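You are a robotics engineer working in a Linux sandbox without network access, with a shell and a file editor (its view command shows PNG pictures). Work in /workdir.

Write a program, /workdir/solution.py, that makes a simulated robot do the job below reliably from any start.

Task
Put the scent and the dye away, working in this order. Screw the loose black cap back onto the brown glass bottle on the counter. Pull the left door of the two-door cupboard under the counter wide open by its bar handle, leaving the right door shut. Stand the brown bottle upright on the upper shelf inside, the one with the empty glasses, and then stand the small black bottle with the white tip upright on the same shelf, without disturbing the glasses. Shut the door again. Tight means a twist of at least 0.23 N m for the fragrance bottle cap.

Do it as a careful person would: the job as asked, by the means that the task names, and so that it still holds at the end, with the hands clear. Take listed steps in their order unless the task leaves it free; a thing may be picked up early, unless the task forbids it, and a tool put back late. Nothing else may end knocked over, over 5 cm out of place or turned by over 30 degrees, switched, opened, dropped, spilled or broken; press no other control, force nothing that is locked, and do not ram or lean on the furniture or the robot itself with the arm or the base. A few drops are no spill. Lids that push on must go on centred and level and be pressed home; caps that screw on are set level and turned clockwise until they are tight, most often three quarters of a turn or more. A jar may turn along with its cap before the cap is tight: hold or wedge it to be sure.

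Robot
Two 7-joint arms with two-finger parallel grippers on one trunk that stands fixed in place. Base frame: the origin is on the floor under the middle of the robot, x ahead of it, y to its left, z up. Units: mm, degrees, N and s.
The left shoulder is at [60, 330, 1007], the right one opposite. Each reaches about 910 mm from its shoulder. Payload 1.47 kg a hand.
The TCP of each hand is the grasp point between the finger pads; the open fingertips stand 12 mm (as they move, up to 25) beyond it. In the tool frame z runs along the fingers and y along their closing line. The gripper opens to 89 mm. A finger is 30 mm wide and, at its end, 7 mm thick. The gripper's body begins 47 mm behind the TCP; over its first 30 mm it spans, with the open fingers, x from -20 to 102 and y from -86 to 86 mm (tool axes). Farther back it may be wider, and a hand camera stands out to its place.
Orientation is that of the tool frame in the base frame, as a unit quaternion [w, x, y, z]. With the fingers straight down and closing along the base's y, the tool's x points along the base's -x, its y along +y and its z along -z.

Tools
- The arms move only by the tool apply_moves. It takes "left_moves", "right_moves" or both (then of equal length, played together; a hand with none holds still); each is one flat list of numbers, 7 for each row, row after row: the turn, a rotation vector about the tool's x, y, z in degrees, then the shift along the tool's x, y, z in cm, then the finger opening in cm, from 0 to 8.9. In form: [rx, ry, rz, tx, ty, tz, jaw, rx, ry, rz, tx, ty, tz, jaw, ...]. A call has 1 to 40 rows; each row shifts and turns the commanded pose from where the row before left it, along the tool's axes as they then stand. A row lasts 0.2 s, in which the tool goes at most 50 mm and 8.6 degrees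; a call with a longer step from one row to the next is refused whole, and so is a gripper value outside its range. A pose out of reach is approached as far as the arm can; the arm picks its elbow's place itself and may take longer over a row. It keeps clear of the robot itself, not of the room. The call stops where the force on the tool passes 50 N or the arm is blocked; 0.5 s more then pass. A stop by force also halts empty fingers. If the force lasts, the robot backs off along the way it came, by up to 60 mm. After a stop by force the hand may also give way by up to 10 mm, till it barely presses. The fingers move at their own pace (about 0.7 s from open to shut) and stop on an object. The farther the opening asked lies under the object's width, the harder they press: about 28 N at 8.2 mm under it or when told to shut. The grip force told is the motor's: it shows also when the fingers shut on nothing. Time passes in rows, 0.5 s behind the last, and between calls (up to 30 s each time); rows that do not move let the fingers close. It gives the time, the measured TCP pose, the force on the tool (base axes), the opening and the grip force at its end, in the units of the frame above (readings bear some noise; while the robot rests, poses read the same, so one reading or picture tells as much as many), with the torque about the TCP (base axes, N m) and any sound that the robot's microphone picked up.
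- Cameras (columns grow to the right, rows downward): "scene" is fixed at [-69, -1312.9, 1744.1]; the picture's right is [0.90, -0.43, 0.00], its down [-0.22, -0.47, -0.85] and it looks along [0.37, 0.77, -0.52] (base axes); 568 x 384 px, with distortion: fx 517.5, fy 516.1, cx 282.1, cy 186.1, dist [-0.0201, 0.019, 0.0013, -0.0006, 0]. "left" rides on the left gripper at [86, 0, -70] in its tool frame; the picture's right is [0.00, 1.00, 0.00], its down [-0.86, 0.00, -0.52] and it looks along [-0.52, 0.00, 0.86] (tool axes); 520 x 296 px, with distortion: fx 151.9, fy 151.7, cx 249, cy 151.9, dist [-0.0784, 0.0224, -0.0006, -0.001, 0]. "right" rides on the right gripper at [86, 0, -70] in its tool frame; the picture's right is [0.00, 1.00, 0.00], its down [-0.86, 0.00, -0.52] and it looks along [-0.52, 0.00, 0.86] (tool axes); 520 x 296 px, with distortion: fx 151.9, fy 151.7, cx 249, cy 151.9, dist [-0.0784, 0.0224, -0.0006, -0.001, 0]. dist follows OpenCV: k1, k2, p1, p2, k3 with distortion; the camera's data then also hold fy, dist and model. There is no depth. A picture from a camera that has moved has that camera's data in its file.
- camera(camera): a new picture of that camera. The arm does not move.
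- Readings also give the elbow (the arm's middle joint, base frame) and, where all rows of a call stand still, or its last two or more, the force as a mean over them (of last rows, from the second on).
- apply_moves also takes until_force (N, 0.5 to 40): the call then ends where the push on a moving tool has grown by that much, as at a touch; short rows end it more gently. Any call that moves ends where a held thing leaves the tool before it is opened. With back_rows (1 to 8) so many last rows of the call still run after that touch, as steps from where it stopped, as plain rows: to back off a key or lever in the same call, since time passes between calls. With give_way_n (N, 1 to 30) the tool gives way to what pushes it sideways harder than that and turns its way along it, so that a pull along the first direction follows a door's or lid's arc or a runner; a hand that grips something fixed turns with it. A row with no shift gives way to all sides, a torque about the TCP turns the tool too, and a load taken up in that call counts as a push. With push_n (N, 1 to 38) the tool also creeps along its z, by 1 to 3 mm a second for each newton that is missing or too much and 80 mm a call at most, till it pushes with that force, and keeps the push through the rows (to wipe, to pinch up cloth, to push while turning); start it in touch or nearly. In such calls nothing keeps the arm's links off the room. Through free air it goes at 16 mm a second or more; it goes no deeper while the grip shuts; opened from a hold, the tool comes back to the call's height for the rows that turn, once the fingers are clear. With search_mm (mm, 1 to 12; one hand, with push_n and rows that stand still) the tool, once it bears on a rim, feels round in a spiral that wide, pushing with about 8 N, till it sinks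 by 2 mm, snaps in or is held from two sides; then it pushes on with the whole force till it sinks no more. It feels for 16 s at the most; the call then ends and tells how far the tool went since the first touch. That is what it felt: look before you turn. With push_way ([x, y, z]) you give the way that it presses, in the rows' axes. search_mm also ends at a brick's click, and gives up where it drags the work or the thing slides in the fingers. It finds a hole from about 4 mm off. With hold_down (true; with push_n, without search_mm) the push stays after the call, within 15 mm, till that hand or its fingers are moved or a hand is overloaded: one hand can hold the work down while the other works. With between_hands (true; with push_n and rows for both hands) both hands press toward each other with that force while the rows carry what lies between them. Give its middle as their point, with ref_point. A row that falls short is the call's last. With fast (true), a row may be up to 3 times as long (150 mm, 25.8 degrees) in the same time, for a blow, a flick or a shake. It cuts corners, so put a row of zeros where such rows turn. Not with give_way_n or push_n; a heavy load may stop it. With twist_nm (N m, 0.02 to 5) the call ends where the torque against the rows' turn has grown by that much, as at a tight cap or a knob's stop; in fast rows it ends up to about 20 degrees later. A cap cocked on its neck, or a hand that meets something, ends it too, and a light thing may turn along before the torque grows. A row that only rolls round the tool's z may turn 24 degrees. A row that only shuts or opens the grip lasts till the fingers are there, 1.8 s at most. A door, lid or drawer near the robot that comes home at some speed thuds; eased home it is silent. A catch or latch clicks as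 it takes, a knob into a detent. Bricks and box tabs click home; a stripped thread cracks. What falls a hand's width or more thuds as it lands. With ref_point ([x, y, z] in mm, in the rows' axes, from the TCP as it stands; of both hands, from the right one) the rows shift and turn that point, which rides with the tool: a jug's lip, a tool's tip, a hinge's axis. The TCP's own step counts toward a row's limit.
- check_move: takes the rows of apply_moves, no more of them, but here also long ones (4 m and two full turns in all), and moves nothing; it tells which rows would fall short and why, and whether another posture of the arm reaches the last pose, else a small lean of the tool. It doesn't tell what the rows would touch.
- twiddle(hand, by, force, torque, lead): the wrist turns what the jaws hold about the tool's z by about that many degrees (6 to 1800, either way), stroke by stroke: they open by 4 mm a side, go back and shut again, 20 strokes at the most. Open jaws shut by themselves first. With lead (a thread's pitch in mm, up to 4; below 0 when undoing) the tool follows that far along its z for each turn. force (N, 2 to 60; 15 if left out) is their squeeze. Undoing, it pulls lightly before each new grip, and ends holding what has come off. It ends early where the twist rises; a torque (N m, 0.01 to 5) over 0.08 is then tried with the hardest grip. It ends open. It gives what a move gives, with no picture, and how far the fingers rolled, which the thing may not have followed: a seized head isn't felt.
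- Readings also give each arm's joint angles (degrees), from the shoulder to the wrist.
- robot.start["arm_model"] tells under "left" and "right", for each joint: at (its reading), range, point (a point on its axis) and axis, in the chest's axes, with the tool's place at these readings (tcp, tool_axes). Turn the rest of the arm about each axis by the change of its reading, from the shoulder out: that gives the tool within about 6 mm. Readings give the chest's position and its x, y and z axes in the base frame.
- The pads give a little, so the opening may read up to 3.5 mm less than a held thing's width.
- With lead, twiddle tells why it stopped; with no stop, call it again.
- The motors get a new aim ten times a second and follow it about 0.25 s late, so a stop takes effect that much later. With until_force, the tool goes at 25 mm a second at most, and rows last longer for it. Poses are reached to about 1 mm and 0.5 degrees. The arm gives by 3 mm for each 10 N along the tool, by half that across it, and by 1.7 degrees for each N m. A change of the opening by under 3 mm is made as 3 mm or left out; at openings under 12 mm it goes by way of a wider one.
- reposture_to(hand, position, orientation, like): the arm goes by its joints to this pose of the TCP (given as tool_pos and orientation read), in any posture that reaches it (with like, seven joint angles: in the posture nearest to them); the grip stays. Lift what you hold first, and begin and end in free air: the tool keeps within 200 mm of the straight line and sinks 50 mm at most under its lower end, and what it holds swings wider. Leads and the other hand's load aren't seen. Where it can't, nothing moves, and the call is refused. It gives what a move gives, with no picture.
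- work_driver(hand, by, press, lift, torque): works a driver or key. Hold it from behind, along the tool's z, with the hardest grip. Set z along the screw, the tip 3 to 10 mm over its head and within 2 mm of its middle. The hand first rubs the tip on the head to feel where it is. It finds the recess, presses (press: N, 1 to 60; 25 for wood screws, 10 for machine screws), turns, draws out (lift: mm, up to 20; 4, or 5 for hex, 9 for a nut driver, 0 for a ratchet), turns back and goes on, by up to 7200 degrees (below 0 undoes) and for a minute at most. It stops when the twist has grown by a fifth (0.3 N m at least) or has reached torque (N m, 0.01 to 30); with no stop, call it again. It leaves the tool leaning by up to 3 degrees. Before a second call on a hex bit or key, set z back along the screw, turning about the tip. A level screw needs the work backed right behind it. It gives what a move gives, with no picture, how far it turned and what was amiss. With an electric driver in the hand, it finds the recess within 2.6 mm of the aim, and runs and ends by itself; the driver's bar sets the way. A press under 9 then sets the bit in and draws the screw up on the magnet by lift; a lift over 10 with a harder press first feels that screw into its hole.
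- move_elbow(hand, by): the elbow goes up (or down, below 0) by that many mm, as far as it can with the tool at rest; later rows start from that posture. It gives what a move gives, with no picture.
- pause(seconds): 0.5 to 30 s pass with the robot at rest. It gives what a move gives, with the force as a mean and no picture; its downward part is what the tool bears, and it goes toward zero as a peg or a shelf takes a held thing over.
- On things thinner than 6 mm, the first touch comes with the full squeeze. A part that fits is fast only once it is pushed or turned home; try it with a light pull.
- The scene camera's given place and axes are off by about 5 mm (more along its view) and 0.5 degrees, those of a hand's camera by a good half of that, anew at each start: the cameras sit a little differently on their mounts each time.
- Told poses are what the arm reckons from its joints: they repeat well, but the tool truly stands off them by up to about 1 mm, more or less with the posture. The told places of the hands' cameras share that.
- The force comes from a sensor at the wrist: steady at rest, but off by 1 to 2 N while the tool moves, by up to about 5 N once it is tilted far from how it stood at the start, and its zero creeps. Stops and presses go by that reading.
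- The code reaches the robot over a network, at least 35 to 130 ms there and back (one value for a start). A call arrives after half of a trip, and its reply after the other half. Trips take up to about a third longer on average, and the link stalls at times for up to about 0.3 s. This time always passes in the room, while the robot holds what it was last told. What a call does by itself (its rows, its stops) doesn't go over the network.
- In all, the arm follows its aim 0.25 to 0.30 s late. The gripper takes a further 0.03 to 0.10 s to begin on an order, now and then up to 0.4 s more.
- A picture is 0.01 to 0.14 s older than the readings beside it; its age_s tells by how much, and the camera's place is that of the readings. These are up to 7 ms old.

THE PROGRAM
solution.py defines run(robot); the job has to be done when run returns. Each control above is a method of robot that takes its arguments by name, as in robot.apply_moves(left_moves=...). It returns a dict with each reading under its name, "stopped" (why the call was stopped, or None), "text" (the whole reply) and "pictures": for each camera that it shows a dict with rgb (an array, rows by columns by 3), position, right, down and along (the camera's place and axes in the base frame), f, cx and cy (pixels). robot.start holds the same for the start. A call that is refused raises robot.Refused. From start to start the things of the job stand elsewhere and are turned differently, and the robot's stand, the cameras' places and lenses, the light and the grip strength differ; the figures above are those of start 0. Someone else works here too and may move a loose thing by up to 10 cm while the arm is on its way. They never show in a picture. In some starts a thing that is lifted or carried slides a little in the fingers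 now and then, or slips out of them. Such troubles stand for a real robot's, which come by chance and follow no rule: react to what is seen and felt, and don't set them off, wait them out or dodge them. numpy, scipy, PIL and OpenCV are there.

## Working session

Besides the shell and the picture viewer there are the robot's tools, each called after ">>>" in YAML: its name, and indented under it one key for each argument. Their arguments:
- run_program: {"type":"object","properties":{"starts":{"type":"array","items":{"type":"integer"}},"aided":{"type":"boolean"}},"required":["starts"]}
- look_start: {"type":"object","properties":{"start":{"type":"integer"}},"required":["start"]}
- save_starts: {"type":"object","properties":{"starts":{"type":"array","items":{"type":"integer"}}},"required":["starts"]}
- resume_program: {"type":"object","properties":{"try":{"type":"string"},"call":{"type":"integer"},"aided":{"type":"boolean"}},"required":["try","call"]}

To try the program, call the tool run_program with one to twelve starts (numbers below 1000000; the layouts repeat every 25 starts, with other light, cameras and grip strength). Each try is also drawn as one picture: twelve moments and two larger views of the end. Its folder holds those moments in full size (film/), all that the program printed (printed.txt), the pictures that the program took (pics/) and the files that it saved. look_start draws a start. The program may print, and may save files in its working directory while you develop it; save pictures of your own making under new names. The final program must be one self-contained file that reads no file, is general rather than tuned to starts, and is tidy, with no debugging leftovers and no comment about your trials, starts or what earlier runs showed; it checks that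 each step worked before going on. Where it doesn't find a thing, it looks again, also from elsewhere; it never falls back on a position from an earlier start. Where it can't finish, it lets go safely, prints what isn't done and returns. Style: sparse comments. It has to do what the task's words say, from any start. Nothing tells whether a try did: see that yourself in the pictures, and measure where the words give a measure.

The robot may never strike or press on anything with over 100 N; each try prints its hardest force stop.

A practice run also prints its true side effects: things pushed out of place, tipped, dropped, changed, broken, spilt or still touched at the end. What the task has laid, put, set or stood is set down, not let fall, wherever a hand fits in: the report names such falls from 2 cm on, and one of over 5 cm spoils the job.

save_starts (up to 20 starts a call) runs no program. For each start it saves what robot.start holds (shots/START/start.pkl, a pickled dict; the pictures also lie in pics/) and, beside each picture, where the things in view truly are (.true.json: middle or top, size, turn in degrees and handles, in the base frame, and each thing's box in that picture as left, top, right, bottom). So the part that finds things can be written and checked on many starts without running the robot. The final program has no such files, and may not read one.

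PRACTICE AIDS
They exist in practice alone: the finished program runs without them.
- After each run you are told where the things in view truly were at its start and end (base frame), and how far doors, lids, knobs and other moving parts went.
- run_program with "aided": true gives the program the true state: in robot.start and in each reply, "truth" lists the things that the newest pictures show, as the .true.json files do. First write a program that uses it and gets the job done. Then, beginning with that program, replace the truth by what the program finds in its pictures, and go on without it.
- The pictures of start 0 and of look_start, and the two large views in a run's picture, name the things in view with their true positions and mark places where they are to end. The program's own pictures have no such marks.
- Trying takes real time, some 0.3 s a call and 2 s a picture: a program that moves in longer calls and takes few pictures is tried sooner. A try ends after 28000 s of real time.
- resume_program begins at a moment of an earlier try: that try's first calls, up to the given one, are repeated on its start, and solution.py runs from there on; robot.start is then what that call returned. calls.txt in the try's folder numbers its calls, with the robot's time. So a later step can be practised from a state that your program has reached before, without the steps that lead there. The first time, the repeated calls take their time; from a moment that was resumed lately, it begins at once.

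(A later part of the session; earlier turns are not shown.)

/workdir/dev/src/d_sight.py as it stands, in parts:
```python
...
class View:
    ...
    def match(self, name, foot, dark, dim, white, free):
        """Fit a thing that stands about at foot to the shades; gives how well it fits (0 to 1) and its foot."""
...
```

>>> run_program:
  starts: [6,19,3,12,14,15,16,18,21,22,24,13]
  aided: true

```text
start 6: the program ran to its end; ended at 354 s after 159 calls; force stops 0; side effects: none; picture: runs/036_start6/film.png
truly, at the start (base frame, mm): lemon fragrance bottle middle [645.0, -240.0, 960.0], turned -165.0 degrees; left wax counter cupboard door middle [632.0, -14.0, 510.0], turned to 0.0 degrees (shut 0.0, open 94.0); dye bottle middle [710.0, -163.0, 954.0], turned -90.0 degrees; dropper cap middle [710.0, -163.0, 989.0], turned -90.0 degrees
truly, at the end (base frame, mm): lemon fragrance bottle middle [698.0, -136.0, 569.0], turned 143.0 degrees; left wax counter cupboard door middle [632.0, -14.0, 510.0], turned to -0.0 degrees (shut 0.0, open 94.0)
truly, parts that move: left wax counter cupboard door turns from 0 (shut) to 94 (open) degrees: 0 at the start, 0 to 87.8 on the way, -0 at the end; right wax counter cupboard door turns from 0 (shut) to 94 (open) degrees: 0 at the start, 0 to 0 on the way, 0 at the end
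Done.

start 19: the program ran to its end; ended at 332 s after 146 calls; force stops 0; side effects: none; picture: runs/036_start19/film.png
truly, at the start (base frame, mm): lemon fragrance bottle middle [718.0, -239.0, 960.0], turned -177.0 degrees; left wax counter cupboard door middle [682.0, 37.0, 510.0], turned to 0.0 degrees (shut 0.0, open 94.0); dye bottle middle [760.0, 39.0, 954.0], turned -90.0 degrees
truly, at the end (base frame, mm): lemon fragrance bottle middle [748.0, -45.0, 569.0], turned -169.0 degrees; left wax counter cupboard door middle [682.0, 37.0, 510.0], turned to -0.0 degrees (shut 0.0, open 94.0); dye bottle middle [747.0, 34.0, 564.0], turned -77.0 degrees; dropper cap middle [747.0, 34.0, 599.0], turned -77.0 degrees
truly, parts that move: left wax counter cupboard door turns from 0 (shut) to 94 (open) degrees: 0 at the start, 0 to 88.6 on the way, -0 at the end; right wax counter cupboard door turns from 0 (shut) to 94 (open) degrees: 0 at the start, 0 to 0 on the way, 0 at the end
Done.

start 3: the program ran to its end; ended at 300 s after 135 calls; force stops 0; side effects: none; picture: runs/036_start3/film.png
truly, at the start (base frame, mm): lemon fragrance bottle middle [799.0, -125.0, 960.0], turned -23.0 degrees; left wax counter cupboard door middle [632.0, 86.0, 510.0], turned to 0.0 degrees (shut 0.0, open 94.0); dye bottle middle [758.0, 130.0, 954.0], turned -90.0 degrees
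truly, at the end (base frame, mm): left wax counter cupboard door middle [632.0, 86.0, 510.0], turned to -0.0 degrees (shut 0.0, open 94.0); dye bottle middle [697.0, 83.0, 564.0], turned -98.0 degrees; dropper cap middle [697.0, 83.0, 599.0], turned -98.0 degrees
truly, parts that move: left wax counter cupboard door turns from 0 (shut) to 94 (open) degrees: 0 at the start, 0 to 87.7 on the way, -0 at the end; right wax counter cupboard door turns from 0 (shut) to 94 (open) degrees: 0 at the start, 0 to 0 on the way, 0 at the end; top wax counter drawer slides from 0 (shut) to 475 (open) mm: 0 at the start, 0 to 0 on the way, 0 at the end
Done.

start 12: the program ran to its end; ended at 287 s after 123 calls; force stops 0; side effects: none; picture: runs/036_start12/film.png
truly, at the start (base frame, mm): lemon fragrance bottle middle [651.0, -342.0, 960.0], turned 99.0 degrees; left wax counter cupboard door middle [632.0, -14.0, 510.0], turned to 0.0 degrees (shut 0.0, open 94.0); dye bottle middle [710.0, -32.0, 954.0], turned -90.0 degrees; dropper cap middle [710.0, -32.0, 989.0], turned -90.0 degrees
truly, at the end (base frame, mm): lemon fragrance bottle middle [699.0, 64.0, 569.0], turned 129.0 degrees; left wax counter cupboard door middle [632.0, -14.0, 510.0], turned to -0.0 degrees (shut 0.0, open 94.0); dye bottle middle [699.0, -56.0, 564.0], turned -83.0 degrees; dropper cap middle [699.0, -56.0, 599.0], turned -83.0 degrees
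truly, parts that move: left wax counter cupboard door turns from 0 (shut) to 94 (open) degrees: 0 at the start, 0 to 88.3 on the way, -0 at the end; right wax counter cupboard door turns from 0 (shut) to 94 (open) degrees: 0 at the start, 0 to 0 on the way, 0 at the end; second wax counter drawer slides from 0 (shut) to 475 (open) mm: 0 at the start, 0 to 0 on the way, 0 at the end; third wax counter drawer slides from 0 (shut) to 475 (open) mm: 0 at the start, 0 to 0 on the way, 0 at the end; top wax counter drawer slides from 0 (shut) to 475 (open) mm: 0 at the start, 0 to 0 on the way, 0 at the end
Done.

start 14: the program ran to its end; ended at 300 s after 137 calls; force stops 0; side effects: none; picture: runs/036_start14/film.png
truly, at the start (base frame, mm): lemon fragrance bottle middle [909.0, 134.0, 960.0], turned 141.0 degrees; left wax counter cupboard door middle [632.0, -14.0, 510.0], turned to 0.0 degrees (shut 0.0, open 94.0); dye bottle middle [710.0, 130.0, 954.0], turned -90.0 degrees
truly, at the end (base frame, mm): lemon fragrance bottle middle [703.0, -135.0, 569.0], turned 126.0 degrees; left wax counter cupboard door middle [632.0, -14.0, 510.0], turned to -0.0 degrees (shut 0.0, open 94.0); dye bottle middle [703.0, -55.0, 564.0], turned -102.0 degrees; fragrance bottle cap middle [703.0, -135.0, 615.0], turned -75.0 degrees
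truly, parts that move: left wax counter cupboard door turns from 0 (shut) to 94 (open) degrees: 0 at the start, 0 to 87.7 on the way, -0 at the end; top wax counter drawer slides from 0 (shut) to 475 (open) mm: 0 at the start, 0 to 0 on the way, 0 at the end; second wax counter drawer slides from 0 (shut) to 475 (open) mm: 0 at the start, 0 to 0 on the way, 0 at the end; right wax counter cupboard door turns from 0 (shut) to 94 (open) degrees: 0 at the start, 0 to 0 on the way, 0 at the end
Done.

start 15: the program ran to its end; ended at 329 s after 153 calls; force stops 0; side effects: none; picture: runs/036_start15/film.png
truly, at the start (base frame, mm): lemon fragrance bottle middle [676.0, -356.0, 960.0], turned -57.0 degrees; left wax counter cupboard door middle [632.0, -14.0, 510.0], turned to 0.0 degrees (shut 0.0, open 94.0); dye bottle middle [710.0, -24.0, 954.0], turned -90.0 degrees
truly, at the end (base frame, mm): left wax counter cupboard door middle [632.0, -14.0, 510.0], turned to -0.0 degrees (shut 0.0, open 94.0); dye bottle middle [699.0, -57.0, 564.0], turned -83.0 degrees; dropper cap middle [699.0, -57.0, 599.0], turned -83.0 degrees
truly, parts that move: left wax counter cupboard door turns from 0 (shut) to 94 (open) degrees: 0 at the start, 0 to 88.2 on the way, -0 at the end; right wax counter cupboard door turns from 0 (shut) to 94 (open) degrees: 0 at the start, 0 to 0 on the way, 0 at the end; second wax counter drawer slides from 0 (shut) to 475 (open) mm: 0 at the start, 0 to 0 on the way, 0 at the end; third wax counter drawer slides from 0 (shut) to 475 (open) mm: 0 at the start, 0 to 0 on the way, 0 at the end; top wax counter drawer slides from 0 (shut) to 475 (open) mm: 0 at the start, 0 to 0 on the way, 0 at the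 end
Trouble: the right hand was stopped (stopped in row 4 (right hand): the held thing left the tool; the commanded pose is now the measured one).
Done.

start 16: the program ran to its end; ended at 308 s after 136 calls; force stops 0; side effects: none; picture: runs/036_start16/film.png
truly, at the start (base frame, mm): lemon fragrance bottle middle [881.0, -25.0, 960.0], turned 67.0 degrees; left wax counter cupboard door middle [632.0, 36.0, 510.0], turned to 0.0 degrees (shut 0.0, open 94.0); dye bottle middle [679.0, 80.0, 954.0], turned -90.0 degrees; dropper cap middle [679.0, 80.0, 989.0], turned -90.0 degrees
truly, at the end (base frame, mm): lemon fragrance bottle middle [699.0, -48.0, 569.0], turned 114.0 degrees; left wax counter cupboard door middle [632.0, 36.0, 510.0], turned to -0.0 degrees (shut 0.0, open 94.0); dye bottle middle [698.0, 33.0, 564.0], turned -92.0 degrees; fragrance bottle cap middle [699.0, -48.0, 615.0], turned -96.0 degrees; dropper cap middle [698.0, 33.0, 599.0], turned -92.0 degrees
truly, parts that move: left wax counter cupboard door turns from 0 (shut) to 94 (open) degrees: 0 at the start, 0 to 88.2 on the way, -0 at the end; right wax counter cupboard door turns from 0 (shut) to 94 (open) degrees: 0 at the start, 0 to 0 on the way, 0 at the end
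Done.

start 18: the program ran to its end; ended at 356 s after 152 calls; force stops 0; side effects: none; picture: runs/036_start18/film.png
truly, at the start (base frame, mm): lemon fragrance bottle middle [736.0, -106.0, 960.0], turned -160.0 degrees; left wax counter cupboard door middle [632.0, 36.0, 510.0], turned to 0.0 degrees (shut 0.0, open 94.0); dye bottle middle [759.0, 80.0, 954.0], turned -90.0 degrees
truly, at the end (base frame, mm): lemon fragrance bottle middle [697.0, -44.0, 569.0], turned -135.0 degrees; left wax counter cupboard door middle [632.0, 36.0, 510.0], turned to -0.0 degrees (shut 0.0, open 94.0); dye bottle middle [695.0, 36.0, 564.0], turned -82.0 degrees; dropper cap middle [695.0, 36.0, 599.0], turned -82.0 degrees
truly, parts that move: left wax counter cupboard door turns from 0 (shut) to 94 (open) degrees: 0 at the start, 0 to 87.8 on the way, -0 at the end; right wax counter cupboard door turns from 0 (shut) to 94 (open) degrees: 0 at the start, 0 to 0 on the way, 0 at the end; top wax counter drawer slides from 0 (shut) to 475 (open) mm: 0 at the start, 0 to 0 on the way, 0 at the end
Done.

start 21: the program ran to its end; ended at 539 s after 236 calls; force stops 0; side effects: none; picture: runs/036_start21/film.png
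truly, at the start (base frame, mm): lemon fragrance bottle middle [647.0, 126.0, 960.0], turned -133.0 degrees; left wax counter cupboard door middle [582.0, 136.0, 510.0], turned to 0.0 degrees (shut 0.0, open 94.0); dye bottle middle [709.0, 180.0, 954.0], turned -90.0 degrees
truly, at the end (base frame, mm): lemon fragrance bottle middle [651.0, 55.0, 569.0], turned -117.0 degrees; left wax counter cupboard door middle [582.0, 136.0, 510.0], turned to -0.0 degrees (shut 0.0, open 94.0); dye bottle middle [650.0, 174.0, 564.0], turned -87.0 degrees; dropper cap middle [650.0, 174.0, 599.0], turned -87.0 degrees; fragrance bottle cap middle [651.0, 55.0, 615.0], turned -54.0 degrees
truly, parts that move: left wax counter cupboard door turns from 0 (shut) to 94 (open) degrees: 0 at the start, 0 to 88.2 on the way, -0 at the end; right wax counter cupboard door turns from 0 (shut) to 94 (open) degrees: 0 at the start, 0 to 0 on the way, 0 at the end; top wax counter drawer slides from 0 (shut) to 475 (open) mm: 0 at the start, 0 to 0 on the way, 0 at the end; second wax counter drawer slides from 0 (shut) to 475 (open) mm: 0 at the start, 0 to 0 on the way, 0 at the end; third wax counter drawer slides from 0 (shut) to 475 (open) mm: 0 at the start, 0 to 0 on the way, 0 at the end
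Trouble: reposture_to was refused (it found no way there; nothing moved).
Done.

start 22: the program ran to its end; ended at 310 s after 140 calls; force stops 0; side effects: none; picture: runs/036_start22/film.png
truly, at the start (base frame, mm): lemon fragrance bottle middle [656.0, -84.0, 960.0], turned 147.0 degrees; left wax counter cupboard door middle [582.0, -63.0, 510.0], turned to 0.0 degrees (shut 0.0, open 94.0); dye bottle middle [553.0, -20.0, 954.0], turned -90.0 degrees; dropper cap middle [553.0, -20.0, 989.0], turned -90.0 degrees; fragrance bottle cap middle [660.0, -270.0, 919.0], turned -90.0 degrees
truly, at the end (base frame, mm): lemon fragrance bottle middle [705.0, 15.0, 569.0], turned 95.0 degrees; left wax counter cupboard door middle [582.0, -63.0, 510.0], turned to -0.0 degrees (shut 0.0, open 94.0); dye bottle middle [646.0, -65.0, 564.0], turned -53.0 degrees; dropper cap middle [646.0, -65.0, 599.0], turned -53.0 degrees; fragrance bottle cap middle [705.0, 15.0, 615.0], turned -129.0 degrees; decoration mould middle [786.0, -374.0, 921.0], turned -78.0 degrees
truly, parts that move: left wax counter cupboard door turns from 0 (shut) to 94 (open) degrees: 0 at the start, 0 to 87.4 on the way, -0 at the end; right wax counter cupboard door turns from 0 (shut) to 94 (open) degrees: 0 at the start, 0 to 0 on the way, 0 at the end; second wax counter drawer slides from 0 (shut) to 475 (open) mm: 0 at the start, 0 to 0 on the way, 0 at the end; third wax counter drawer slides from 0 (shut) to 475 (open) mm: 0 at the start, 0 to 0 on the way, 0 at the end; top wax counter drawer slides from 0 (shut) to 475 (open) mm: 0 at the start, 0 to 0 on the way, 0 at the end
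Done.

start 24: the program ran to its end; ended at 338 s after 150 calls; force stops 0; side effects: none; picture: runs/036_start24/film.png
truly, at the start (base frame, mm): lemon fragrance bottle middle [701.0, -83.0, 960.0], turned 39.0 degrees; left wax counter cupboard door middle [632.0, -13.0, 510.0], turned to 0.0 degrees (shut 0.0, open 94.0); dye bottle middle [649.0, 30.0, 954.0], turned -90.0 degrees; dropper cap middle [649.0, 30.0, 989.0], turned -90.0 degrees
truly, at the end (base frame, mm): lemon fragrance bottle middle [694.0, 65.0, 569.0], turned 93.0 degrees; left wax counter cupboard door middle [632.0, -13.0, 510.0], turned to -0.0 degrees (shut 0.0, open 94.0); dye bottle middle [695.0, -55.0, 564.0], turned -100.0 degrees; dropper cap middle [695.0, -55.0, 599.0], turned -100.0 degrees; fragrance bottle cap middle [694.0, 65.0, 615.0], turned -20.0 degrees
truly, parts that move: left wax counter cupboard door turns from 0 (shut) to 94 (open) degrees: 0 at the start, 0 to 87.7 on the way, -0 at the end; right wax counter cupboard door turns from 0 (shut) to 94 (open) degrees: 0 at the start, 0 to 0 on the way, 0 at the end; second wax counter drawer slides from 0 (shut) to 475 (open) mm: 0 at the start, 0 to 0 on the way, 0 at the end; third wax counter drawer slides from 0 (shut) to 475 (open) mm: 0 at the start, 0 to 0 on the way, 0 at the end; top wax counter drawer slides from 0 (shut) to 475 (open) mm: 0 at the start, 0 to 0 on the way, 0 at the end
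Done.

start 13: the program ran to its end; ended at 336 s after 160 calls; force stops 0; side effects: none; picture: runs/036_start13/film.png
truly, at the start (base frame, mm): lemon fragrance bottle middle [662.0, -41.0, 960.0], turned 48.0 degrees; left wax counter cupboard door middle [532.0, -13.0, 510.0], turned to 0.0 degrees (shut 0.0, open 94.0); dye bottle middle [679.0, 30.0, 954.0], turned -90.0 degrees; dropper cap middle [679.0, 30.0, 989.0], turned -90.0 degrees; fragrance bottle cap middle [610.0, -220.0, 919.0], turned -90.0 degrees
truly, at the end (base frame, mm): lemon fragrance bottle middle [598.0, 67.0, 569.0], turned 49.0 degrees; left wax counter cupboard door middle [532.0, -13.0, 510.0], turned to -0.0 degrees (shut 0.0, open 94.0); dye bottle middle [597.0, -13.0, 564.0], turned -97.0 degrees; dropper cap middle [597.0, -13.0, 599.0], turned -97.0 degrees; fragrance bottle cap middle [598.0, 67.0, 615.0], turned -99.0 degrees
truly, parts that move: left wax counter cupboard door turns from 0 (shut) to 94 (open) degrees: 0 at the start, 0 to 70.4 on the way, -0 at the end; right wax counter cupboard door turns from 0 (shut) to 94 (open) degrees: 0 at the start, 0 to 0 on the way, 0 at the end; second wax counter drawer slides from 0 (shut) to 475 (open) mm: 0 at the start, 0 to 0 on the way, 0 at the end; third wax counter drawer slides from 0 (shut) to 475 (open) mm: 0 at the start, 0 to 0 on the way, 0 at the end; top wax counter drawer slides from 0 (shut) to 475 (open) mm: 0 at the start, 0 to 0 on the way, 0 at the end
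Done.
```

```bash
cd /workdir; cat > dev/summ.py <<'EOF'
import re,sys,numpy as np
for d in sys.argv[1:]:
    L=open(d+'/log.txt').read().split('\n')
    calls=[]
    for l in L:
        m=re.match(r'   #(\d+) t([\d.]+) (\w+) +(\w)(\d*) (.*?) ?p\[(.*?)\] F\[(.*?)\] T\[(.*?)\] w([\d.]+)/(\d+)',l)
        if m: calls.append((int(m[1]),m[3],m[4],m[5],m[6],*[np.array(eval(m[k])) for k in (7,8,9)],float(m[10]),l))
    seat=[round(c[5][2],1) for c in calls if "'until_force': 3.0" in c[4]]
    thr=[round(c[5][2],1) for c in calls if 'push_n' in c[4]]
    i=[k for k,c in enumerate(calls) if 'twist_nm' in c[4]]
    tw=[]
    if i:
        k=i[-1]+1
        while calls[k][3]=='4': k+=1
        idle=calls[i[0]-2][7][2] if calls[i[0]-2][2]==calls[i[0]][2] else calls[i[0]-1][7][2]
        tw=[len(i),round(calls[k-1][7][2]-idle,2),round(calls[k-1][5][2],1)]
    big=[(c[0],round(np.linalg.norm(c[6]))) for c in calls if np.linalg.norm(c[6])>7 and 'push_n' not in c[4]]
    slips=[m[1] for l in L for m in [re.match(r'   fit \D*\[(.*)\]',l)] if m and len(m[1].split())==4 and np.abs(np.array(m[1].split(),float)[:2]).max()>2.5]
    low=min(float(l.split()[-1]) for l in L if l.startswith('   fit'))
    tilts=sorted({m for l in L if l.startswith('    true') for m in re.findall(r'([BCD])\[.*?\]/(\d+)',l) if int(m[1])>3})
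    short=[c[0] for c in calls if 'out of reach' in c[-1] or 'short' in c[-1]]
    heard={h for c in calls for h in re.findall(r'heard: ([\w ,]+)',c[-1])}
    print(d[5:],'seat',*seat,'thr',*thr,'tw',*tw,'F',big[:7],'slips',[' '.join(s.split()[:2]) for s in slips][:6],'low',low,tilts,'short',short,heard)
EOF
python3 dev/summ.py runs/036_start*; grep -n -B8 -A12 Trouble runs/036_start15/log.txt | cut -c1-200
```

```text
036_start12 seat 1038.5 1028.5 1028.8 thr 1025.5 tw 1 0.36 1024.2 F [] slips [] low 0.45 [] short [] {'click'}
036_start13 seat 1037.9 1037.8 1037.7 1036.9 1027.5 1027.6 thr 1024.8 tw 1 0.34 1024.5 F [(85, 8), (88, 7)] slips [] low 0.33 [] short [] {'click'}
036_start14 seat 1038.6 1028.6 1028.6 thr 1026.6 tw 1 0.39 1025.0 F [(90, 12), (93, 9)] slips [] low 0.43 [] short [] {'click'}
036_start15 seat 1028.0 1028.3 thr 1025.4 tw 1 0.35 1048.4 F [] slips ['4.1 4.2'] low 0.38 [] short [31] {'click'}
036_start16 seat 1038.6 1028.6 1028.4 thr 1025.8 tw 1 0.4 1024.9 F [] slips [] low 0.43 [] short [] {'click'}
036_start18 seat 1038.0 1038.1 1038.1 1038.1 1027.9 1027.9 thr 1025.4 tw 1 0.34 1025.6 F [] slips [] low 0.43 [] short [] {'click'}
036_start19 seat 1038.2 1038.5 1028.3 1028.1 thr 1025.7 tw 1 0.34 1025.0 F [] slips [] low 0.42 [] short [136] {'click'}
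036_start21 seat 1037.2 1037.1 1037.2 1036.5 1027.1 1027.0 thr 1024.9 tw 1 0.35 1024.2 F [(166, 9)] slips ['8.9 0.6', '8.4 0.2', '10.4 0.3', '2.8 -1.1'] low 0.32 [] short [40, 113, 116, 171, 174] {'click'}
036_start22 seat 1037.2 1027.6 1027.7 thr 1026.1 tw 1 0.38 1024.2 F [] slips [] low 0.47 [] short [] {'click'}
036_start24 seat 1037.8 1027.9 1028.0 thr 1025.0 tw 1 0.36 1025.1 F [] slips [] low 0.37 [] short [] {'click'}
036_start3 seat 1037.3 1027.1 1027.2 thr 1024.2 tw 1 0.33 1024.6 F [] slips [] low 0.47 [] short [] {'click'}
036_start6 seat 1036.6 1026.7 1026.7 thr 1025.3 tw 1 0.39 1023.9 F [] slips [] low 0.45 [] short [] {'click'}
31-   look 22 cap {'bottle': [673.4, -356.5], 'dye': [708.8, -27.3], 'cap': [655.9, -196.4]}
32-   #23 t49.4 apply_ r7  p[655.6, -195.8, 937.9] F[0.5, 0.2, -0.2] T[-0.04, 0.07, -0.01] w47.7/0 
33-   #24 t50.6 apply_ r1  p[655.5, -195.5, 937.8] F[0.5, 0.0, -0.1] T[-0.01, 0.07, 0.0] w27.9/25 
34-   #25 t51.6 apply_ r1  p[655.5, -195.5, 937.8] F[0.6, 0.2, 0.1] T[-0.03, 0.1, 0.0] w48.3/0 
35-   #26 t53.3 apply_ r5  p[656.1, -196.4, 938.2] F[0.5, -0.1, 0.1] T[0.01, 0.07, 0.0] w48.3/0 
36-   #27 t54.3 apply_ r1  p[655.9, -196.1, 938.0] F[0.5, 0.0, 0.0] T[-0.01, 0.08, 0.0] w27.9/25 
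37-   #28 t55.5 apply_ r3  p[655.9, -195.2, 962.0] F[0.6, 0.1, -0.1] T[-0.02, 0.08, -0.01] w27.9/25 
38-   #29 t56.8 apply_ r4  p[655.8, -195.8, 1047.2] F[0.4, -0.2, -0.6] T[0.04, 0.07, 0.0] w0.0/19 stopped in row 4 (right hand): the held thing left the tool; the comma
39:Trouble: the right hand was stopped (stopped in row 4 (right hand): the held thing left the tool; the commanded pose is now the measured one).
40-   #30 t58.1 apply_ r1  p[655.8, -195.8, 1047.2] F[0.3, -0.1, -0.1] T[0.01, 0.05, 0.0] w24.9/0 
41-   #31 t59.7 apply_ r7  p[655.6, -196.1, 1129.9] F[0.4, -0.5, -0.6] T[0.06, 0.07, 0.0] w24.9/0  right hand out of reach, approached as far as the arm can: row 5 (row 5: the arm is stretched; short 
42-    true s B[673, -357, 960]/0 D[710, -24, 954]/0 C[656, -196, 919]/0
43-    true l B[673, -357, 960]/0 D[710, -24, 954]/0 C[656, -196, 919]/0
44-    true r B[673, -357, 960]/0 D[710, -24, 954]/0 C[656, -196, 919]/0
45-   survey (array([623.1, 174.4,   0. ]), -0.1) {'bottle': [669.4, -356.5], 'dye': [707.1, -24.4], 'cap': [654.0, -195.5]}
46-   #35 t64.2 repost r  dev 0.3 p[660.1, -209.5, 1125.8] F[0.4, -0.2, -0.1] T[0.02, 0.06, -0.01] w24.9/0 
47-   #36 t65.3 repost r  dev 0.4 p[664.4, -222.6, 1122.1] F[0.3, 0.0, -0.1] T[-0.01, 0.06, 0.0] w24.9/0 
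48-   #37 t66.4 repost r  dev 0.7 p[668.2, -238.3, 1118.4] F[0.2, -0.1, -0.5] T[-0.01, 0.04, 0.0] w24.9/0 
49-   #38 t70.9 apply_ r19  p[670.9, -356.3, 1086.0] F[0.7, 0.0, -0.5] T[-0.02, 0.11, 0.0] w75.9/0 
50-   #39 t71.8 repost r  dev 0.4 p[669.4, -356.4, 1086.1] F[0.4, -0.2, 0.2] T[0.01, 0.07, 0.0] w75.9/0 
51-   #40 t72.7 apply_ r1  p[669.5, -356.6, 1086.3] F[0.3, 0.0, -0.5] T[-0.01, 0.05, -0.01] w75.9/0 
```

```bash
cd /workdir; grep -n -B22 -A50 Trouble runs/036_start21/log.txt | cut -c1-150
```

```text
125-   #99 t192.9 apply_ l6  p[485.1, -201.3, 1068.6] F[-1.0, -2.5, 0.3] T[0.19, 0.0, 0.32] w41.8/0 
126-   #100 t194.0 repost l  dev 0.3 p[483.3, -199.1, 1056.7] F[-0.9, -2.4, -0.1] T[0.13, -0.04, 0.31] w41.8/0 
127-   #101 t199.3 apply_ l23  p[446.5, -68.4, 901.1] F[-0.9, -2.5, 0.5] T[0.24, 0.01, 0.32] w41.8/0 
128-   #102 t200.4 repost l  dev 1.3 p[442.6, -43.0, 888.5] F[-0.2, -2.9, -0.4] T[0.26, -0.03, 0.35] w41.8/0 
129-   #103 t201.4 apply_ l2  p[438.1, -27.3, 882.6] F[-0.1, -2.7, 0.5] T[0.24, 0.07, 0.32] w41.8/0 
130-   #104 t202.3 apply_ l1  p[437.3, -26.0, 882.6] F[-0.2, -2.5, 0.2] T[0.23, 0.02, 0.3] w41.8/0 
131-  > left to the handle n9 cost 3.0 lead False tag [  0.   1. 180.  33.  75. 819.   0.] q [ 25.  46.  53. 121.  73. -81. 141.] dev 2.6
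132-    true l B[605, -230, 960]/0 D[709, 180, 954]/0 C[605, -230, 1006]/0
133-   #106 t203.4 apply_ l1  p[439.0, -25.5, 881.8] F[-0.3, -3.2, 0.5] T[0.28, 0.06, 0.39] w41.8/0 
134-   #107 t205.1 apply_ l5  p[529.9, -25.3, 822.0] F[-0.4, -2.7, 0.7] T[0.23, 0.07, 0.32] w41.8/0 
135-   #108 t206.4 apply_ l1  p[530.5, -20.5, 821.9] F[-2.3, 4.8, 1.3] T[0.09, 0.02, 0.4] w11.5/28 
136-   #109 t210.5 apply_ l13  p[426.7, 9.1, 822.1] F[-0.2, -2.5, -2.3] T[0.23, -0.04, 0.19] w11.5/28 
137-   #110 t211.7 apply_ l1  p[426.9, 9.3, 823.8] F[-0.5, -2.7, 0.1] T[0.24, -0.01, 0.32] w42.5/0 
138-   #111 t214.4 apply_ l6  p[430.3, 7.5, 824.0] F[-0.2, -0.4, 0.0] T[0.08, -0.02, 0.0] w42.5/0 
139-   #112 t215.6 apply_ l1  p[430.4, 7.8, 824.0] F[0.4, -0.1, 0.2] T[0.0, 0.05, -0.02] w11.9/28 
140-   #113 t219.7 apply_ l20  p[236.6, 228.4, 823.5] F[6.3, 1.2, -2.4] T[0.08, -0.19, -0.03] w11.9/28  left hand out of reach, approached as far as t
141-   #114 t221.8 apply_ l1  p[236.6, 228.5, 823.5] F[-0.4, -0.4, -0.2] T[0.06, -0.07, 0.02] w41.8/0 
142-   #115 t223.5 apply_ l3  p[227.6, 243.8, 892.0] F[-0.5, -0.3, -0.5] T[0.04, -0.07, 0.0] w41.8/0 
143-   #116 t227.3 apply_ l7  p[227.3, 262.4, 878.0] F[-0.5, -0.5, 0.0] T[0.06, -0.07, 0.02] w41.8/0  left hand out of reach, approached as far as the
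144-   #117 t233.3 apply_ l23  p[235.1, 295.6, 883.3] F[-0.1, -0.4, 0.1] T[0.05, -0.01, 0.0] w41.8/0 
145-   #118 t235.2 apply_ l6  p[235.1, 295.6, 883.3] F[-0.1, -0.4, 0.0] T[0.04, -0.01, 0.0] w41.8/0 
146-   # 119 reposture_to REFUSED reposture_to was refused (it found no way there; nothing moved)
147:Trouble: reposture_to was refused (it found no way there; nothing moved).
148-    true s B[605, -230, 960]/0 D[709, 180, 954]/0 C[605, -230, 1006]/0
149-    true l B[605, -230, 960]/0 D[709, 180, 954]/0 C[605, -230, 1006]/0
150-    true r B[605, -230, 960]/0 D[709, 180, 954]/0 C[605, -230, 1006]/0
151-   #123 t242.4 apply_ r26  p[416.4, -108.4, 1175.8] F[0.1, -0.6, 0.0] T[0.08, 0.02, 0.02] w88.9/0 
152-  > right to look over the counter n246 cost 0.3 lead True tag  q [ 50. -22. -14. 108.  -6.  78.   5.] dev 0.6
153-    true r B[605, -230, 960]/0 D[709, 180, 954]/0 C[605, -230, 1006]/0
154-    true s B[605, -230, 960]/0 D[709, 180, 954]/0 C[605, -230, 1006]/0
155-   survey (array([573.7, 328.7,   0. ]), -0.1) {'dye': [719.3, 179.1], 'bottle': [608.3, -232.8]}
156-   #126 t246.5 apply_ l9  p[303.2, 372.6, 842.0] F[-0.8, -0.9, 0.1] T[0.11, -0.11, 0.07] w41.8/0 
157-   #127 t247.6 repost l  dev 5.0 p[340.3, 438.0, 822.3] F[-0.1, -1.4, 0.1] T[0.19, -0.01, 0.07] w41.8/0 
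158-   #128 t250.7 apply_ l12  p[397.2, 569.0, 828.9] F[0.1, -1.3, -0.4] T[0.18, 0.0, 0.12] w41.8/0 
159-   #129 t251.9 repost l  dev 3.9 p[423.3, 622.9, 855.8] F[0.0, -2.2, -0.1] T[0.23, 0.0, 0.22] w41.8/0 
160-   #130 t254.2 apply_ l8  p[451.1, 671.1, 908.8] F[0.4, -3.0, 0.4] T[0.23, 0.08, 0.34] w41.8/0 
161-   #131 t255.4 repost l  dev 4.7 p[458.8, 683.0, 931.1] F[-0.3, -2.8, 0.5] T[0.21, 0.06, 0.34] w41.8/0 
162-   #132 t264.3 apply_ l40  p[437.6, 494.0, 1193.6] F[-0.5, -1.3, 0.4] T[0.17, -0.01, 0.11] w41.8/0 
163-   #133 t268.2 apply_ l16  p[308.7, 370.5, 1246.5] F[-0.2, -1.3, 0.4] T[0.18, 0.0, 0.04] w41.8/0 
164-   #134 t269.2 repost l  dev 4.3 p[310.2, 370.5, 1246.8] F[-0.5, -0.9, 0.5] T[0.14, -0.02, 0.03] w41.8/0 
165-   #135 t270.1 apply_ l1  p[310.1, 370.3, 1246.9] F[-0.4, -0.8, 0.5] T[0.12, -0.02, 0.02] w41.8/0 
166-  > left to park the left hand n240 cost 1.8 lead False tag  q [-89. -59.  18. 109.  41. 117.  34.] dev 4.3
167-   #136 t276.3 apply_ r16  p[434.8, 36.1, 1111.4] F[0.2, -0.1, 0.2] T[0.01, 0.03, 0.02] w0.0/23 
168-   #137 t277.7 repost r  dev 0.7 p[425.8, 86.9, 1080.2] F[-0.1, -0.1, 0.5] T[0.01, -0.01, 0.0] w0.0/23 
169-   #138 t280.6 apply_ r11  p[387.2, 188.0, 1003.5] F[0.2, -0.2, 0.3] T[0.03, 0.04, 0.01] w0.0/23 
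170-   #139 t281.8 repost r  dev 0.6 p[369.0, 220.8, 975.2] F[0.2, 0.1, 0.4] T[-0.02, 0.04, 0.0] w0.0/22 
171-   #140 t284.8 apply_ r11  p[314.9, 290.5, 901.5] F[0.2, 0.2, 0.3] T[-0.03, 0.03, 0.01] w0.0/22 
172-   #141 t285.9 repost r  dev 0.7 p[286.1, 289.2, 850.5] F[-0.3, -0.5, 0.5] T[0.04, -0.02, 0.0] w0.0/23 
173-   #142 t286.9 apply_ r1  p[285.7, 288.4, 850.0] F[0.1, 0.2, -0.1] T[-0.04, 0.02, 0.0] w0.0/22 
174-  > right to the door n208 cost 2.2 lead False tag [   0    1  180   88   15 -290] q [ 47.  52.  39.  68. -32.  72. -16.] dev 0.8
175-   #143 t287.8 apply_ r1  p[285.8, 288.5, 850.4] F[0.1, -0.3, 0.3] T[0.04, 0.01, 0.0] w0.0/23 
176-   #144 t295.7 apply_ r36  p[521.6, 42.0, 789.6] F[0.2, 0.0, 0.5] T[0.0, 0.07, 0.0] w0.0/23  heard: click
177-   #145 t298.4 apply_ r15 {'until_force': 10.0} p[545.2, 39.8, 790.1] F[-0.5, -0.3, 0.7] T[0.0, 0.05, 0.02] w0.0/22 stopped in row 10 (right hand)
178-   #146 t299.8 apply_ r3  p[457.8, 36.5, 813.9] F[0.6, -0.2, 0.5] T[0.0, 0.1, 0.04] w0.0/23 
179-   #147 t306.7 apply_ r22  p[310.2, -369.1, 1247.6] F[0.0, 0.3, 0.4] T[-0.06, 0.02, -0.01] w0.0/23 
180-  > right to park the right hand n294 cost 0.6 lead True tag  q [  42.  -54.  -24.  109.  -14.  102. -112.] dev 2.5
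181-   #148 t313.0 apply_ l6  p[354.2, 388.5, 1254.2] F[-0.4, -0.9, 0.0] T[0.12, -0.05, 0.05] w41.8/0 
182-   #149 t314.1 repost l  dev 1.9 p[387.9, 393.0, 1257.1] F[-0.2, -1.1, 0.5] T[0.13, 0.0, 0.07] w41.8/0 
183-   #150 t316.4 apply_ l8  p[456.7, 379.3, 1257.2] F[-0.7, -1.3, 0.3] T[0.16, -0.05, 0.12] w41.8/0 
184-   #151 t317.8 repost l  dev 3.2 p[481.9, 367.6, 1256.0] F[-0.7, -1.7, 0.0] T[0.2, -0.08, 0.16] w41.8/0 
185-   #152 t320.4 apply_ l10  p[557.8, 310.0, 1246.5] F[-0.4, -1.9, 0.1] T[0.18, -0.03, 0.18] w41.8/0 
186-   #153 t321.6 repost l  dev 2.0 p[581.0, 279.2, 1239.3] F[-0.1, -2.0, -0.2] T[0.17, -0.02, 0.21] w41.8/0 
187-   #154 t324.5 apply_ l11  p[616.0, 169.6, 1211.4] F[-0.7, -2.8, 0.1] T[0.23, -0.03, 0.34] w41.8/0 
188-   #155 t325.7 repost l  dev 1.4 p[617.8, 124.2, 1196.6] F[-0.5, -2.3, -0.3] T[0.13, -0.07, 0.25] w41.8/0 
189-   #156 t329.7 apply_ l16  p[515.6, -102.7, 1122.8] F[-0.5, -2.3, -0.3] T[0.12, -0.07, 0.22] w41.8/0 
190-   #157 t333.8 apply_ l16  p[462.8, -139.3, 1006.3] F[-0.7, -2.2, -0.4] T[0.13, -0.09, 0.23] w41.8/0 
191-   #158 t336.1 apply_ l8  p[475.3, -104.9, 985.5] F[-0.5, -2.2, -0.1] T[0.18, -0.06, 0.26] w41.8/0 
192-   #159 t337.4 repost l  dev 1.8 p[478.7, -85.0, 986.3] F[-0.5, -2.4, 0.0] T[0.2, -0.03, 0.28] w41.8/0 
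193-   #160 t340.4 apply_ l11  p[449.8, -19.9, 896.8] F[-0.2, -2.3, 0.1] T[0.22, -0.01, 0.24] w41.8/0 
194-   #161 t341.3 repost l  dev 2.8 p[448.8, -19.8, 896.9] F[-0.3, -2.1, 0.2] T[0.21, 0.01, 0.23] w41.8/0 
195-   #162 t342.2 apply_ l1  p[449.6, -20.1, 896.0] F[-0.1, -2.3, 0.2] T[0.25, 0.02, 0.25] w41.8/0 
196-  > left to the handle n8 cost 3.0 lead False tag [  0.   1. 180.  42.  88. 819.   0.] q [ 21.  38.  54. 117.  86. -69. 130.] dev 3.0
197-    true l B[605, -230, 960]/0 D[709, 180, 954]/0 C[605, -230, 1006]/0
```

```bash
cd /workdir; cat > dev/moves.py <<'EOF'
import re,sys,numpy as np
for d in sys.argv[1:]:
    last={}; out=[]; n=0; tcp={}
    for l in open(d+'/log.txt'):
        m=re.match(r'   #(\d+) t\S+ \w+ +(\w).*? p(\[.*?\])',l)
        if m:
            n=int(m[1]); p=np.array(eval(m[3]))
            for k in last:
                if np.linalg.norm(p-last[k][0])<60: last[k][1]=True
        if l.startswith('    true'):
            for k,c,t in re.findall(r'([BCD])(\[.*?\])/(\d+)',l):
                c=np.array(eval(c))
                if k in last and np.linalg.norm(c-last[k][0])>4 and not last[k][1] and not (k=='C' and c[2]!=919): out.append(f'#{n}:{k}{last[k][0].tolist()}->{c.tolist()}')
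                near=k in last and last[k][1] and np.linalg.norm(p-c)<110 if n else False
                last[k]=[c,bool(n and np.linalg.norm(p-c)<70)]
    print(d[5:],*out)
EOF
python3 dev/moves.py runs/036_start*; grep -h "out of reach" runs/036_start*/log.txt | sed 's/ p\[.*w[0-9.]*\/[0-9]*//' | cut -c1-220; grep -h "to the handle\|to the door" runs/036_start*/log.txt | cut -c1-140
```

```text
036_start12
036_start13
036_start14
036_start15
036_start16
036_start18
036_start19
036_start21
036_start22
036_start24
036_start3
036_start6
   #31 t59.7 apply_ r7   right hand out of reach, approached as far as the arm can: row 5 (row 5: the arm is stretched; short by 8.0 mm and 0.0 degrees)
   #136 t304.0 apply_ r13 {'until_force': 4.0} stopped in row 10 (right hand): the force on the tool changed by as mu right hand out of reach, approached as far as the arm can: row 10 (row 10: the arm is stretched; short
   #40 t66.9 apply_ r3   right hand out of reach, approached as far as the arm can: row 3 (row 3: the arm is stretched; short by 11.0 mm and 0.0 degrees)
   #113 t219.7 apply_ l20   left hand out of reach, approached as far as the arm can: row 14 (row 14: the arm would meet the robot's body; short by 32.0 mm and 5.0 degrees)
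   #116 t227.3 apply_ l7   left hand out of reach, approached as far as the arm can: row 3 (row 3: the arm would meet the robot's body; short by 14.0 mm and 6.0 degrees)
   #171 t359.5 apply_ l20   left hand out of reach, approached as far as the arm can: row 15 (row 15: the arm would meet the robot's body; short by 10.0 mm and 2.0 degrees)
   #174 t365.6 apply_ l10   left hand out of reach, approached as far as the arm can: row 1 (row 1: the arm would meet the robot's body; short by 13.0 mm and 6.0 degrees)
  > right to the handle n128 cost 2.0 lead False tag [  0.   1. 180.  33.  75. 819.   0.] q [   5.   -6.   18.  150. -133.   26.  -29.] dev 
  > right to the door n234 cost 1.2 lead True tag [ -30.    0.  180.   88.   15. -290.] q [ 42.  46.  34.  76. -28.  67. -31.] dev 1.6
  > right to the handle n201 cost 1.9 lead True tag [  0.   1.   0.  42.  88. 819.   0.] q [  63.  -33.  -34.  167. -101.   38.  113.] dev 0
  > right to the door n213 cost 1.9 lead True tag [ -30    1  180   70   15 -290] q [ 93.  37. -29.  88.  17.  80.  -8.] dev 6.3
  > right to the handle n125 cost 2.1 lead True tag [  0.   1.   0.  42.  88. 819.   0.] q [  51.   -9.  -32.  147. -112.   19.  123.] dev 1
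  > right to the door n204 cost 1.2 lead True tag [ -30.    0.  180.   88.   15. -290.] q [ 68.  42.  -4.  76.   2.  63. -46.] dev 4.5
  > right to the handle n132 cost 1.9 lead True tag [  0.   1.   0.  24.  88. 819.   0.] q [  24.   -3.    7.  156. -138.   44.  161.] dev 0
  > right to the door n232 cost 1.1 lead True tag [ -30.    0.  180.   88.   15. -290.] q [ 47.  44.  26.  76. -21.  66. -34.] dev 1.7
  > right to the handle n172 cost 1.9 lead True tag [  0.   1.   0.  42.  88. 819.   0.] q [  66.   -4.  -38.  143. -102.   23.  121.] dev 2
  > right to the door n189 cost 1.2 lead True tag [ -30.    0.  180.   88.   15. -290.] q [ 64.  54.   4.  55.  -4.  72. -42.] dev 2.8
  > right to the handle n138 cost 2.3 lead False tag [  0.   1. 180.  33.  88. 819.   0.] q [  60.   -3.  -27.  147. -119.   33.  -38.] dev 
  > right to the door n191 cost 1.3 lead True tag [ -30.    0.  180.   88.   15. -290.] q [ 69.  53.  -5.  57.   3.  72. -45.] dev 2.3
  > right to the handle n83 cost 1.7 lead True tag [  0.   1.   0.  42.  88. 819.   0.] q [  56.    6.  -33.  133. -103.   15.  121.] dev 3.
  > right to the door n110 cost 1.9 lead True tag [ -30.    0.  180.   88.   15. -290.] q [ 58.  66.  14.  34. -15.  82. -44.] dev 6.6
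  > left to the handle n9 cost 3.0 lead False tag [  0.   1. 180.  33.  75. 819.   0.] q [ 25.  46.  53. 121.  73. -81. 141.] dev 2.6
  > right to the door n208 cost 2.2 lead False tag [   0    1  180   88   15 -290] q [ 47.  52.  39.  68. -32.  72. -16.] dev 0.8
  > left to the handle n8 cost 3.0 lead False tag [  0.   1. 180.  42.  88. 819.   0.] q [ 21.  38.  54. 117.  86. -69. 130.] dev 3.0
  > left to the handle n217 cost 2.2 lead True tag [-15.   1. 180.  40.  52. 765.   0.] q [-121.   97.   94.  146.  135.  -77.  -68.] dev 2.
  > left to the door n95 cost 1.3 lead True tag [ -30.    0.  180.   50.   15. -200.] q [-101.   72.   92.  127.  140.  -55.  -58.] dev 0.6
  > right to the handle n143 cost 2.3 lead False tag [  0.   1. 180.  33.  75. 819.   0.] q [  28.  -20.   -8.  163. -136.   27.  -32.] dev 
  > right to the door n166 cost 1.8 lead False tag [ -30.    0.  180.   70.   15. -290.] q [ 87.  42. -22.  78.   1.  77. -43.] dev 3.0
  > right to the handle n141 cost 2.1 lead False tag [  0.   1. 180.  33.  75. 819.   0.] q [  37.   -7.  -13.  151. -131.   29.  -33.] dev 
  > right to the door n243 cost 1.1 lead True tag [ -30.    0.  180.   88.   15. -290.] q [ 44.  45.  31.  76. -25.  67. -32.] dev 1.1
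  > right to the handle n75 cost 1.9 lead True tag [  0.   1.   0.  42.  88. 819.   0.] q [ 34.   1.   0. 138. -94.  25. 119.] dev 3.2
  > left to the door n112 cost 2.2 lead True tag [ -30.    0.    0.   88.   15. -290.] q [  6. -28. -12. 164.  -5.  43. -70.] dev 0.8
  > right to the handle n122 cost 2.1 lead False tag [  0.   1. 180.  33.  75. 819.   0.] q [  38.   -7.  -13.  152. -130.   29.  -33.] dev 
  > right to the door n216 cost 1.2 lead True tag [ -30.    0.  180.   88.   15. -290.] q [ 56.  42.  12.  77. -10.  64. -40.] dev 1.8
```

```bash
cd /workdir; grep -h "  > " runs/032_start5/log.txt | cut -c1-150; python3 dev/summ.py runs/032_start{5,17}; grep -h "  > " runs/032_start17/log.txt | cut -c1-150 | tail -9;  grep -n -B3 -A3 "out of reach" runs/036_start19/log.txt | cut -c1-420
```

```text
  > right to park the right hand n302 cost 0.3 lead True tag  q [ 22. -33. -16.  97.  -9. 115. -85.] dev 1.0
  > left to the bottle n237 cost 1.3 lead True tag [67. 28.] q [-32.  42.  54.  76. -96.  83.  99.] dev 3.2
  > left to set the bottle down n317 cost 4.3 lead True tag [675. 454. 910.] q [-24.  42.  47.  85. -86. 100. 122.] dev 1.5
  > left to the cap n255 cost 1.4 lead True tag [41. 62.] q [-27.  46.  68.  63. -68.  84.  70.] dev 0.5
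  > left to set the cap down n344 cost 2.0 lead True tag [551. 556. 910.] q [-77.  25.  74. 109. -55.  73. 107.] dev 1.4
  > left to the bottle n223 cost 1.8 lead True tag 90 q [-32.  49.  61.  38. -44. 107. 122.] dev 3.1
  > left to the cap n237 cost 1.2 lead True tag -90 q [-81.  40.  87.  81. -40.  95.  45.] dev 3.0
  > left to the neck n109 cost 0.9 lead True tag 0.0 q [-37.  47.  60.  48. -40. 101. 139.] dev 1.3
  > left to the cap n252 cost 0.7 lead True tag  q [ -35.   52.   74.   41.  -53.  109. -129.] dev 2.2
  > left to the other hand n67 cost 4.2 lead False tag  q [-36.  10.  40.  93.  -7.  79. 132.] dev 2.8
  > right to hold the bottle n20 cost 1.5 lead True tag [92.  8. 42.] q [  37.   28.  -11.   87.   97.   66. -113.] dev 3.5
  > left to set the bottle down n163 cost 0.9 lead True tag [640. 447. 910.] q [-34.  23.  28.  76.  -8.  82. 126.] dev 2.0
  > right to park the right hand n323 cost 0.5 lead True tag  q [ 12. -32. -11.  97.  -6. 114. -40.] dev 3.5
  > left to park the left hand n313 cost 0.4 lead True tag  q [-35. -32.  13.  97.   8. 115.  29.] dev 0.6
  > right to the handle n3 cost 3.8 lead False tag [  0.   1.   0.  33.  88. 819.   0.] q [  -6.   92.   88.   86. -135.   45.   55.] dev 4.1
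  > right to park the right hand n240 cost 1.8 lead False tag  q [-15. -31.   3.  97.   2. 114. 128.] dev 0.3
  > left to the bottle n312 cost 2.0 lead True tag [81. 20.] q [-109.  -41.  108.   97.  -35.   68.  101.] dev 4.7
  > left to set the bottle down n246 cost 1.6 lead True tag [590. 539. 520.] q [-106.  -84.  138.  107.  -20.   41.  140.] dev 1.5
  > left to the dye n251 cost 2.2 lead True tag [73. 28.] q [-132.  -37.  111.   97.  -32.   42.   86.] dev 1.2
  > left to set the dye down n231 cost 1.2 lead True tag [696. 475. 520.] q [-110.  -82.  136.   99.  -21.   34.  133.] dev 0.9
  > left to the door n68 cost 2.5 lead False tag [   0    1  180   88   38 -200] q [-72. -42.  44. 165.  37.  55.  65.] dev 2.3
032_start5 seat 1037.5 1037.4 1027.4 thr 1024.8 tw 1 0.38 1049.6 F [] slips ['7.9 4.2', '3.6 2.7', '5.4 3.7', '0.9 3.5', '1.1 3.2'] low 0.42 [] short [131] {'click'}
032_start17 seat 1037.2 1027.2 thr 1024.1 tw 1 0.37 1049.2 F [(95, 9)] slips [] low 0.47 [] short [] {'click'}
  > left to hold the bottle n10 cost 2.0 lead True tag [-117.    3.   32.] q [  48.   30.    5.   90.   99.   64. -121.] dev 2.3
  > right to set the bottle down n265 cost 1.0 lead True tag [ 339. -852.  910.] q [  83.  -33. -126.   71.  -26.   88.   34.] dev 0.8
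  > left to park the left hand n320 cost 0.5 lead True tag  q [  24.  -33.  -16.   97.  -10.  115. -124.] dev 1.7
  > right to the handle n51 cost 2.6 lead False tag [-30.   0. 180.  20.  20. 765.   0.] q [ 66.  15. -57. 165. -92.  57.  -7.] dev 2.1
  > right to the bottle n239 cost 4.9 lead False tag [-142.   28.] q [  5.  43. -60.  79. -26.  82.  98.] dev 4.1
  > right to set the bottle down n31 cost 3.9 lead True tag [ 610. -518.  520.] q [ 56. 103. -32. 137.  34. -65.  74.] dev 0.9
  > right to the dye n194 cost 4.9 lead False tag [-47.  28.] q [-27.  16.  26. 104.  93. -42. -77.] dev 1.4
  > right to set the dye down n43 cost 2.5 lead True tag [ 497. -631.  520.] q [ -2.  84.  10. 121.  58. -83.  17.] dev 8.9
  > right to the door n128 cost 1.9 lead False tag [ -30.    0.  180.   50.   15. -200.] q [  3.  42.  32.  84. -40.  97. -21.] dev 2.2
174-    true r B[748, -45, 569]/0 D[593, 34, 603]/1 C[748, -45, 615]/0
175-   fit dye [-1.5  0.6  0.1  1.3] 0.5
176-   #135 t301.3 apply_ r5  p[750.9, 33.3, 588.4] F[-0.4, -0.4, -0.4] T[0.03, -0.05, 0.03] w25.9/28 
177:   #136 t304.0 apply_ r13 {'until_force': 4.0} p[749.8, 34.0, 556.9] F[-0.5, -0.2, 2.4] T[0.05, 0.04, 0.06] w25.9/28 stopped in row 10 (right hand): the force on the tool changed by as mu right hand out of reach, approached as far as the arm can: row 10 (row 10: the arm is stretched; short by 4.0 mm and 0.0 degrees)
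178-    true r B[748, -45, 569]/0 D[747, 34, 564]/0 C[748, -45, 615]/0
179-   fit dye [-2.   1.1 -0.7  1.4] 0.54
180-   #138 t306.1 apply_ r1  p[751.4, 31.9, 555.6] F[0.0, -0.6, -0.2] T[0.04, -0.03, 0.05] w57.5/0 
```

```bash
cd /workdir; cat > dev/moves2.py <<'EOF'
import re,sys,numpy as np
for d in sys.argv[1:]:
    last={}; out=[]; n=0
    for l in open(d+'/log.txt'):
        m=re.search(r'(look|survey).*(\{.*\})',l)
        if 'to set the' in l: last.pop(l.split('to set the ')[1].split()[0],None)
        if m:
            for k,v in eval(m[2]).items():
                v=np.array(v)
                if k in last and np.linalg.norm(v-last[k])>14: out.append(f'{l.split()[1][:4]}:{k}{last[k].round().tolist()}->{v.round().tolist()}')
                last[k]=v
    print(d[5:],*out)
EOF
python3 dev/moves2.py runs/03[0126]_start*
```

```text
Traceback (most recent call last):
  File "/workdir/dev/moves2.py", line 4, in <module>
    for l in open(d+'/log.txt'):
             ~~~~^^^^^^^^^^^^^^
FileNotFoundError: [Errno 2] No such file or directory: 'runs/030_start8/log.txt'
```

```bash
cd /workdir; python3 dev/moves2.py runs/03[126]_start*
```

```text
031_start1
031_start17 3:bottle[482.0, -830.0]->[466.0, -822.0] 3:dye[689.0, -636.0]->[672.0, -636.0]
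031_start2 3:bottle[556.0, 42.0]->[567.0, 50.0]
031_start5 (arr:dye[704.0, 604.0]->[716.0, 588.0] 132:dye[716.0, 588.0]->[712.0, 614.0]
031_start7
031_start8
032_start1 (arr:bottle[633.0, -87.0]->[614.0, -79.0]
032_start10
032_start17 3:bottle[482.0, -830.0]->[465.0, -822.0] 3:dye[689.0, -636.0]->[672.0, -636.0]
032_start5
032_start7
032_start8 (arr:bottle[630.0, -116.0]->[645.0, -129.0]
036_start12
036_start13
036_start14
036_start15
036_start16
036_start18
036_start19
036_start21 3:bottle[659.0, 118.0]->[646.0, 124.0]
036_start22
036_start24 32:bottle[615.0, -98.0]->[626.0, -109.0]
036_start3
036_start6 3:cap[715.0, -208.0]->[708.0, -223.0]
```

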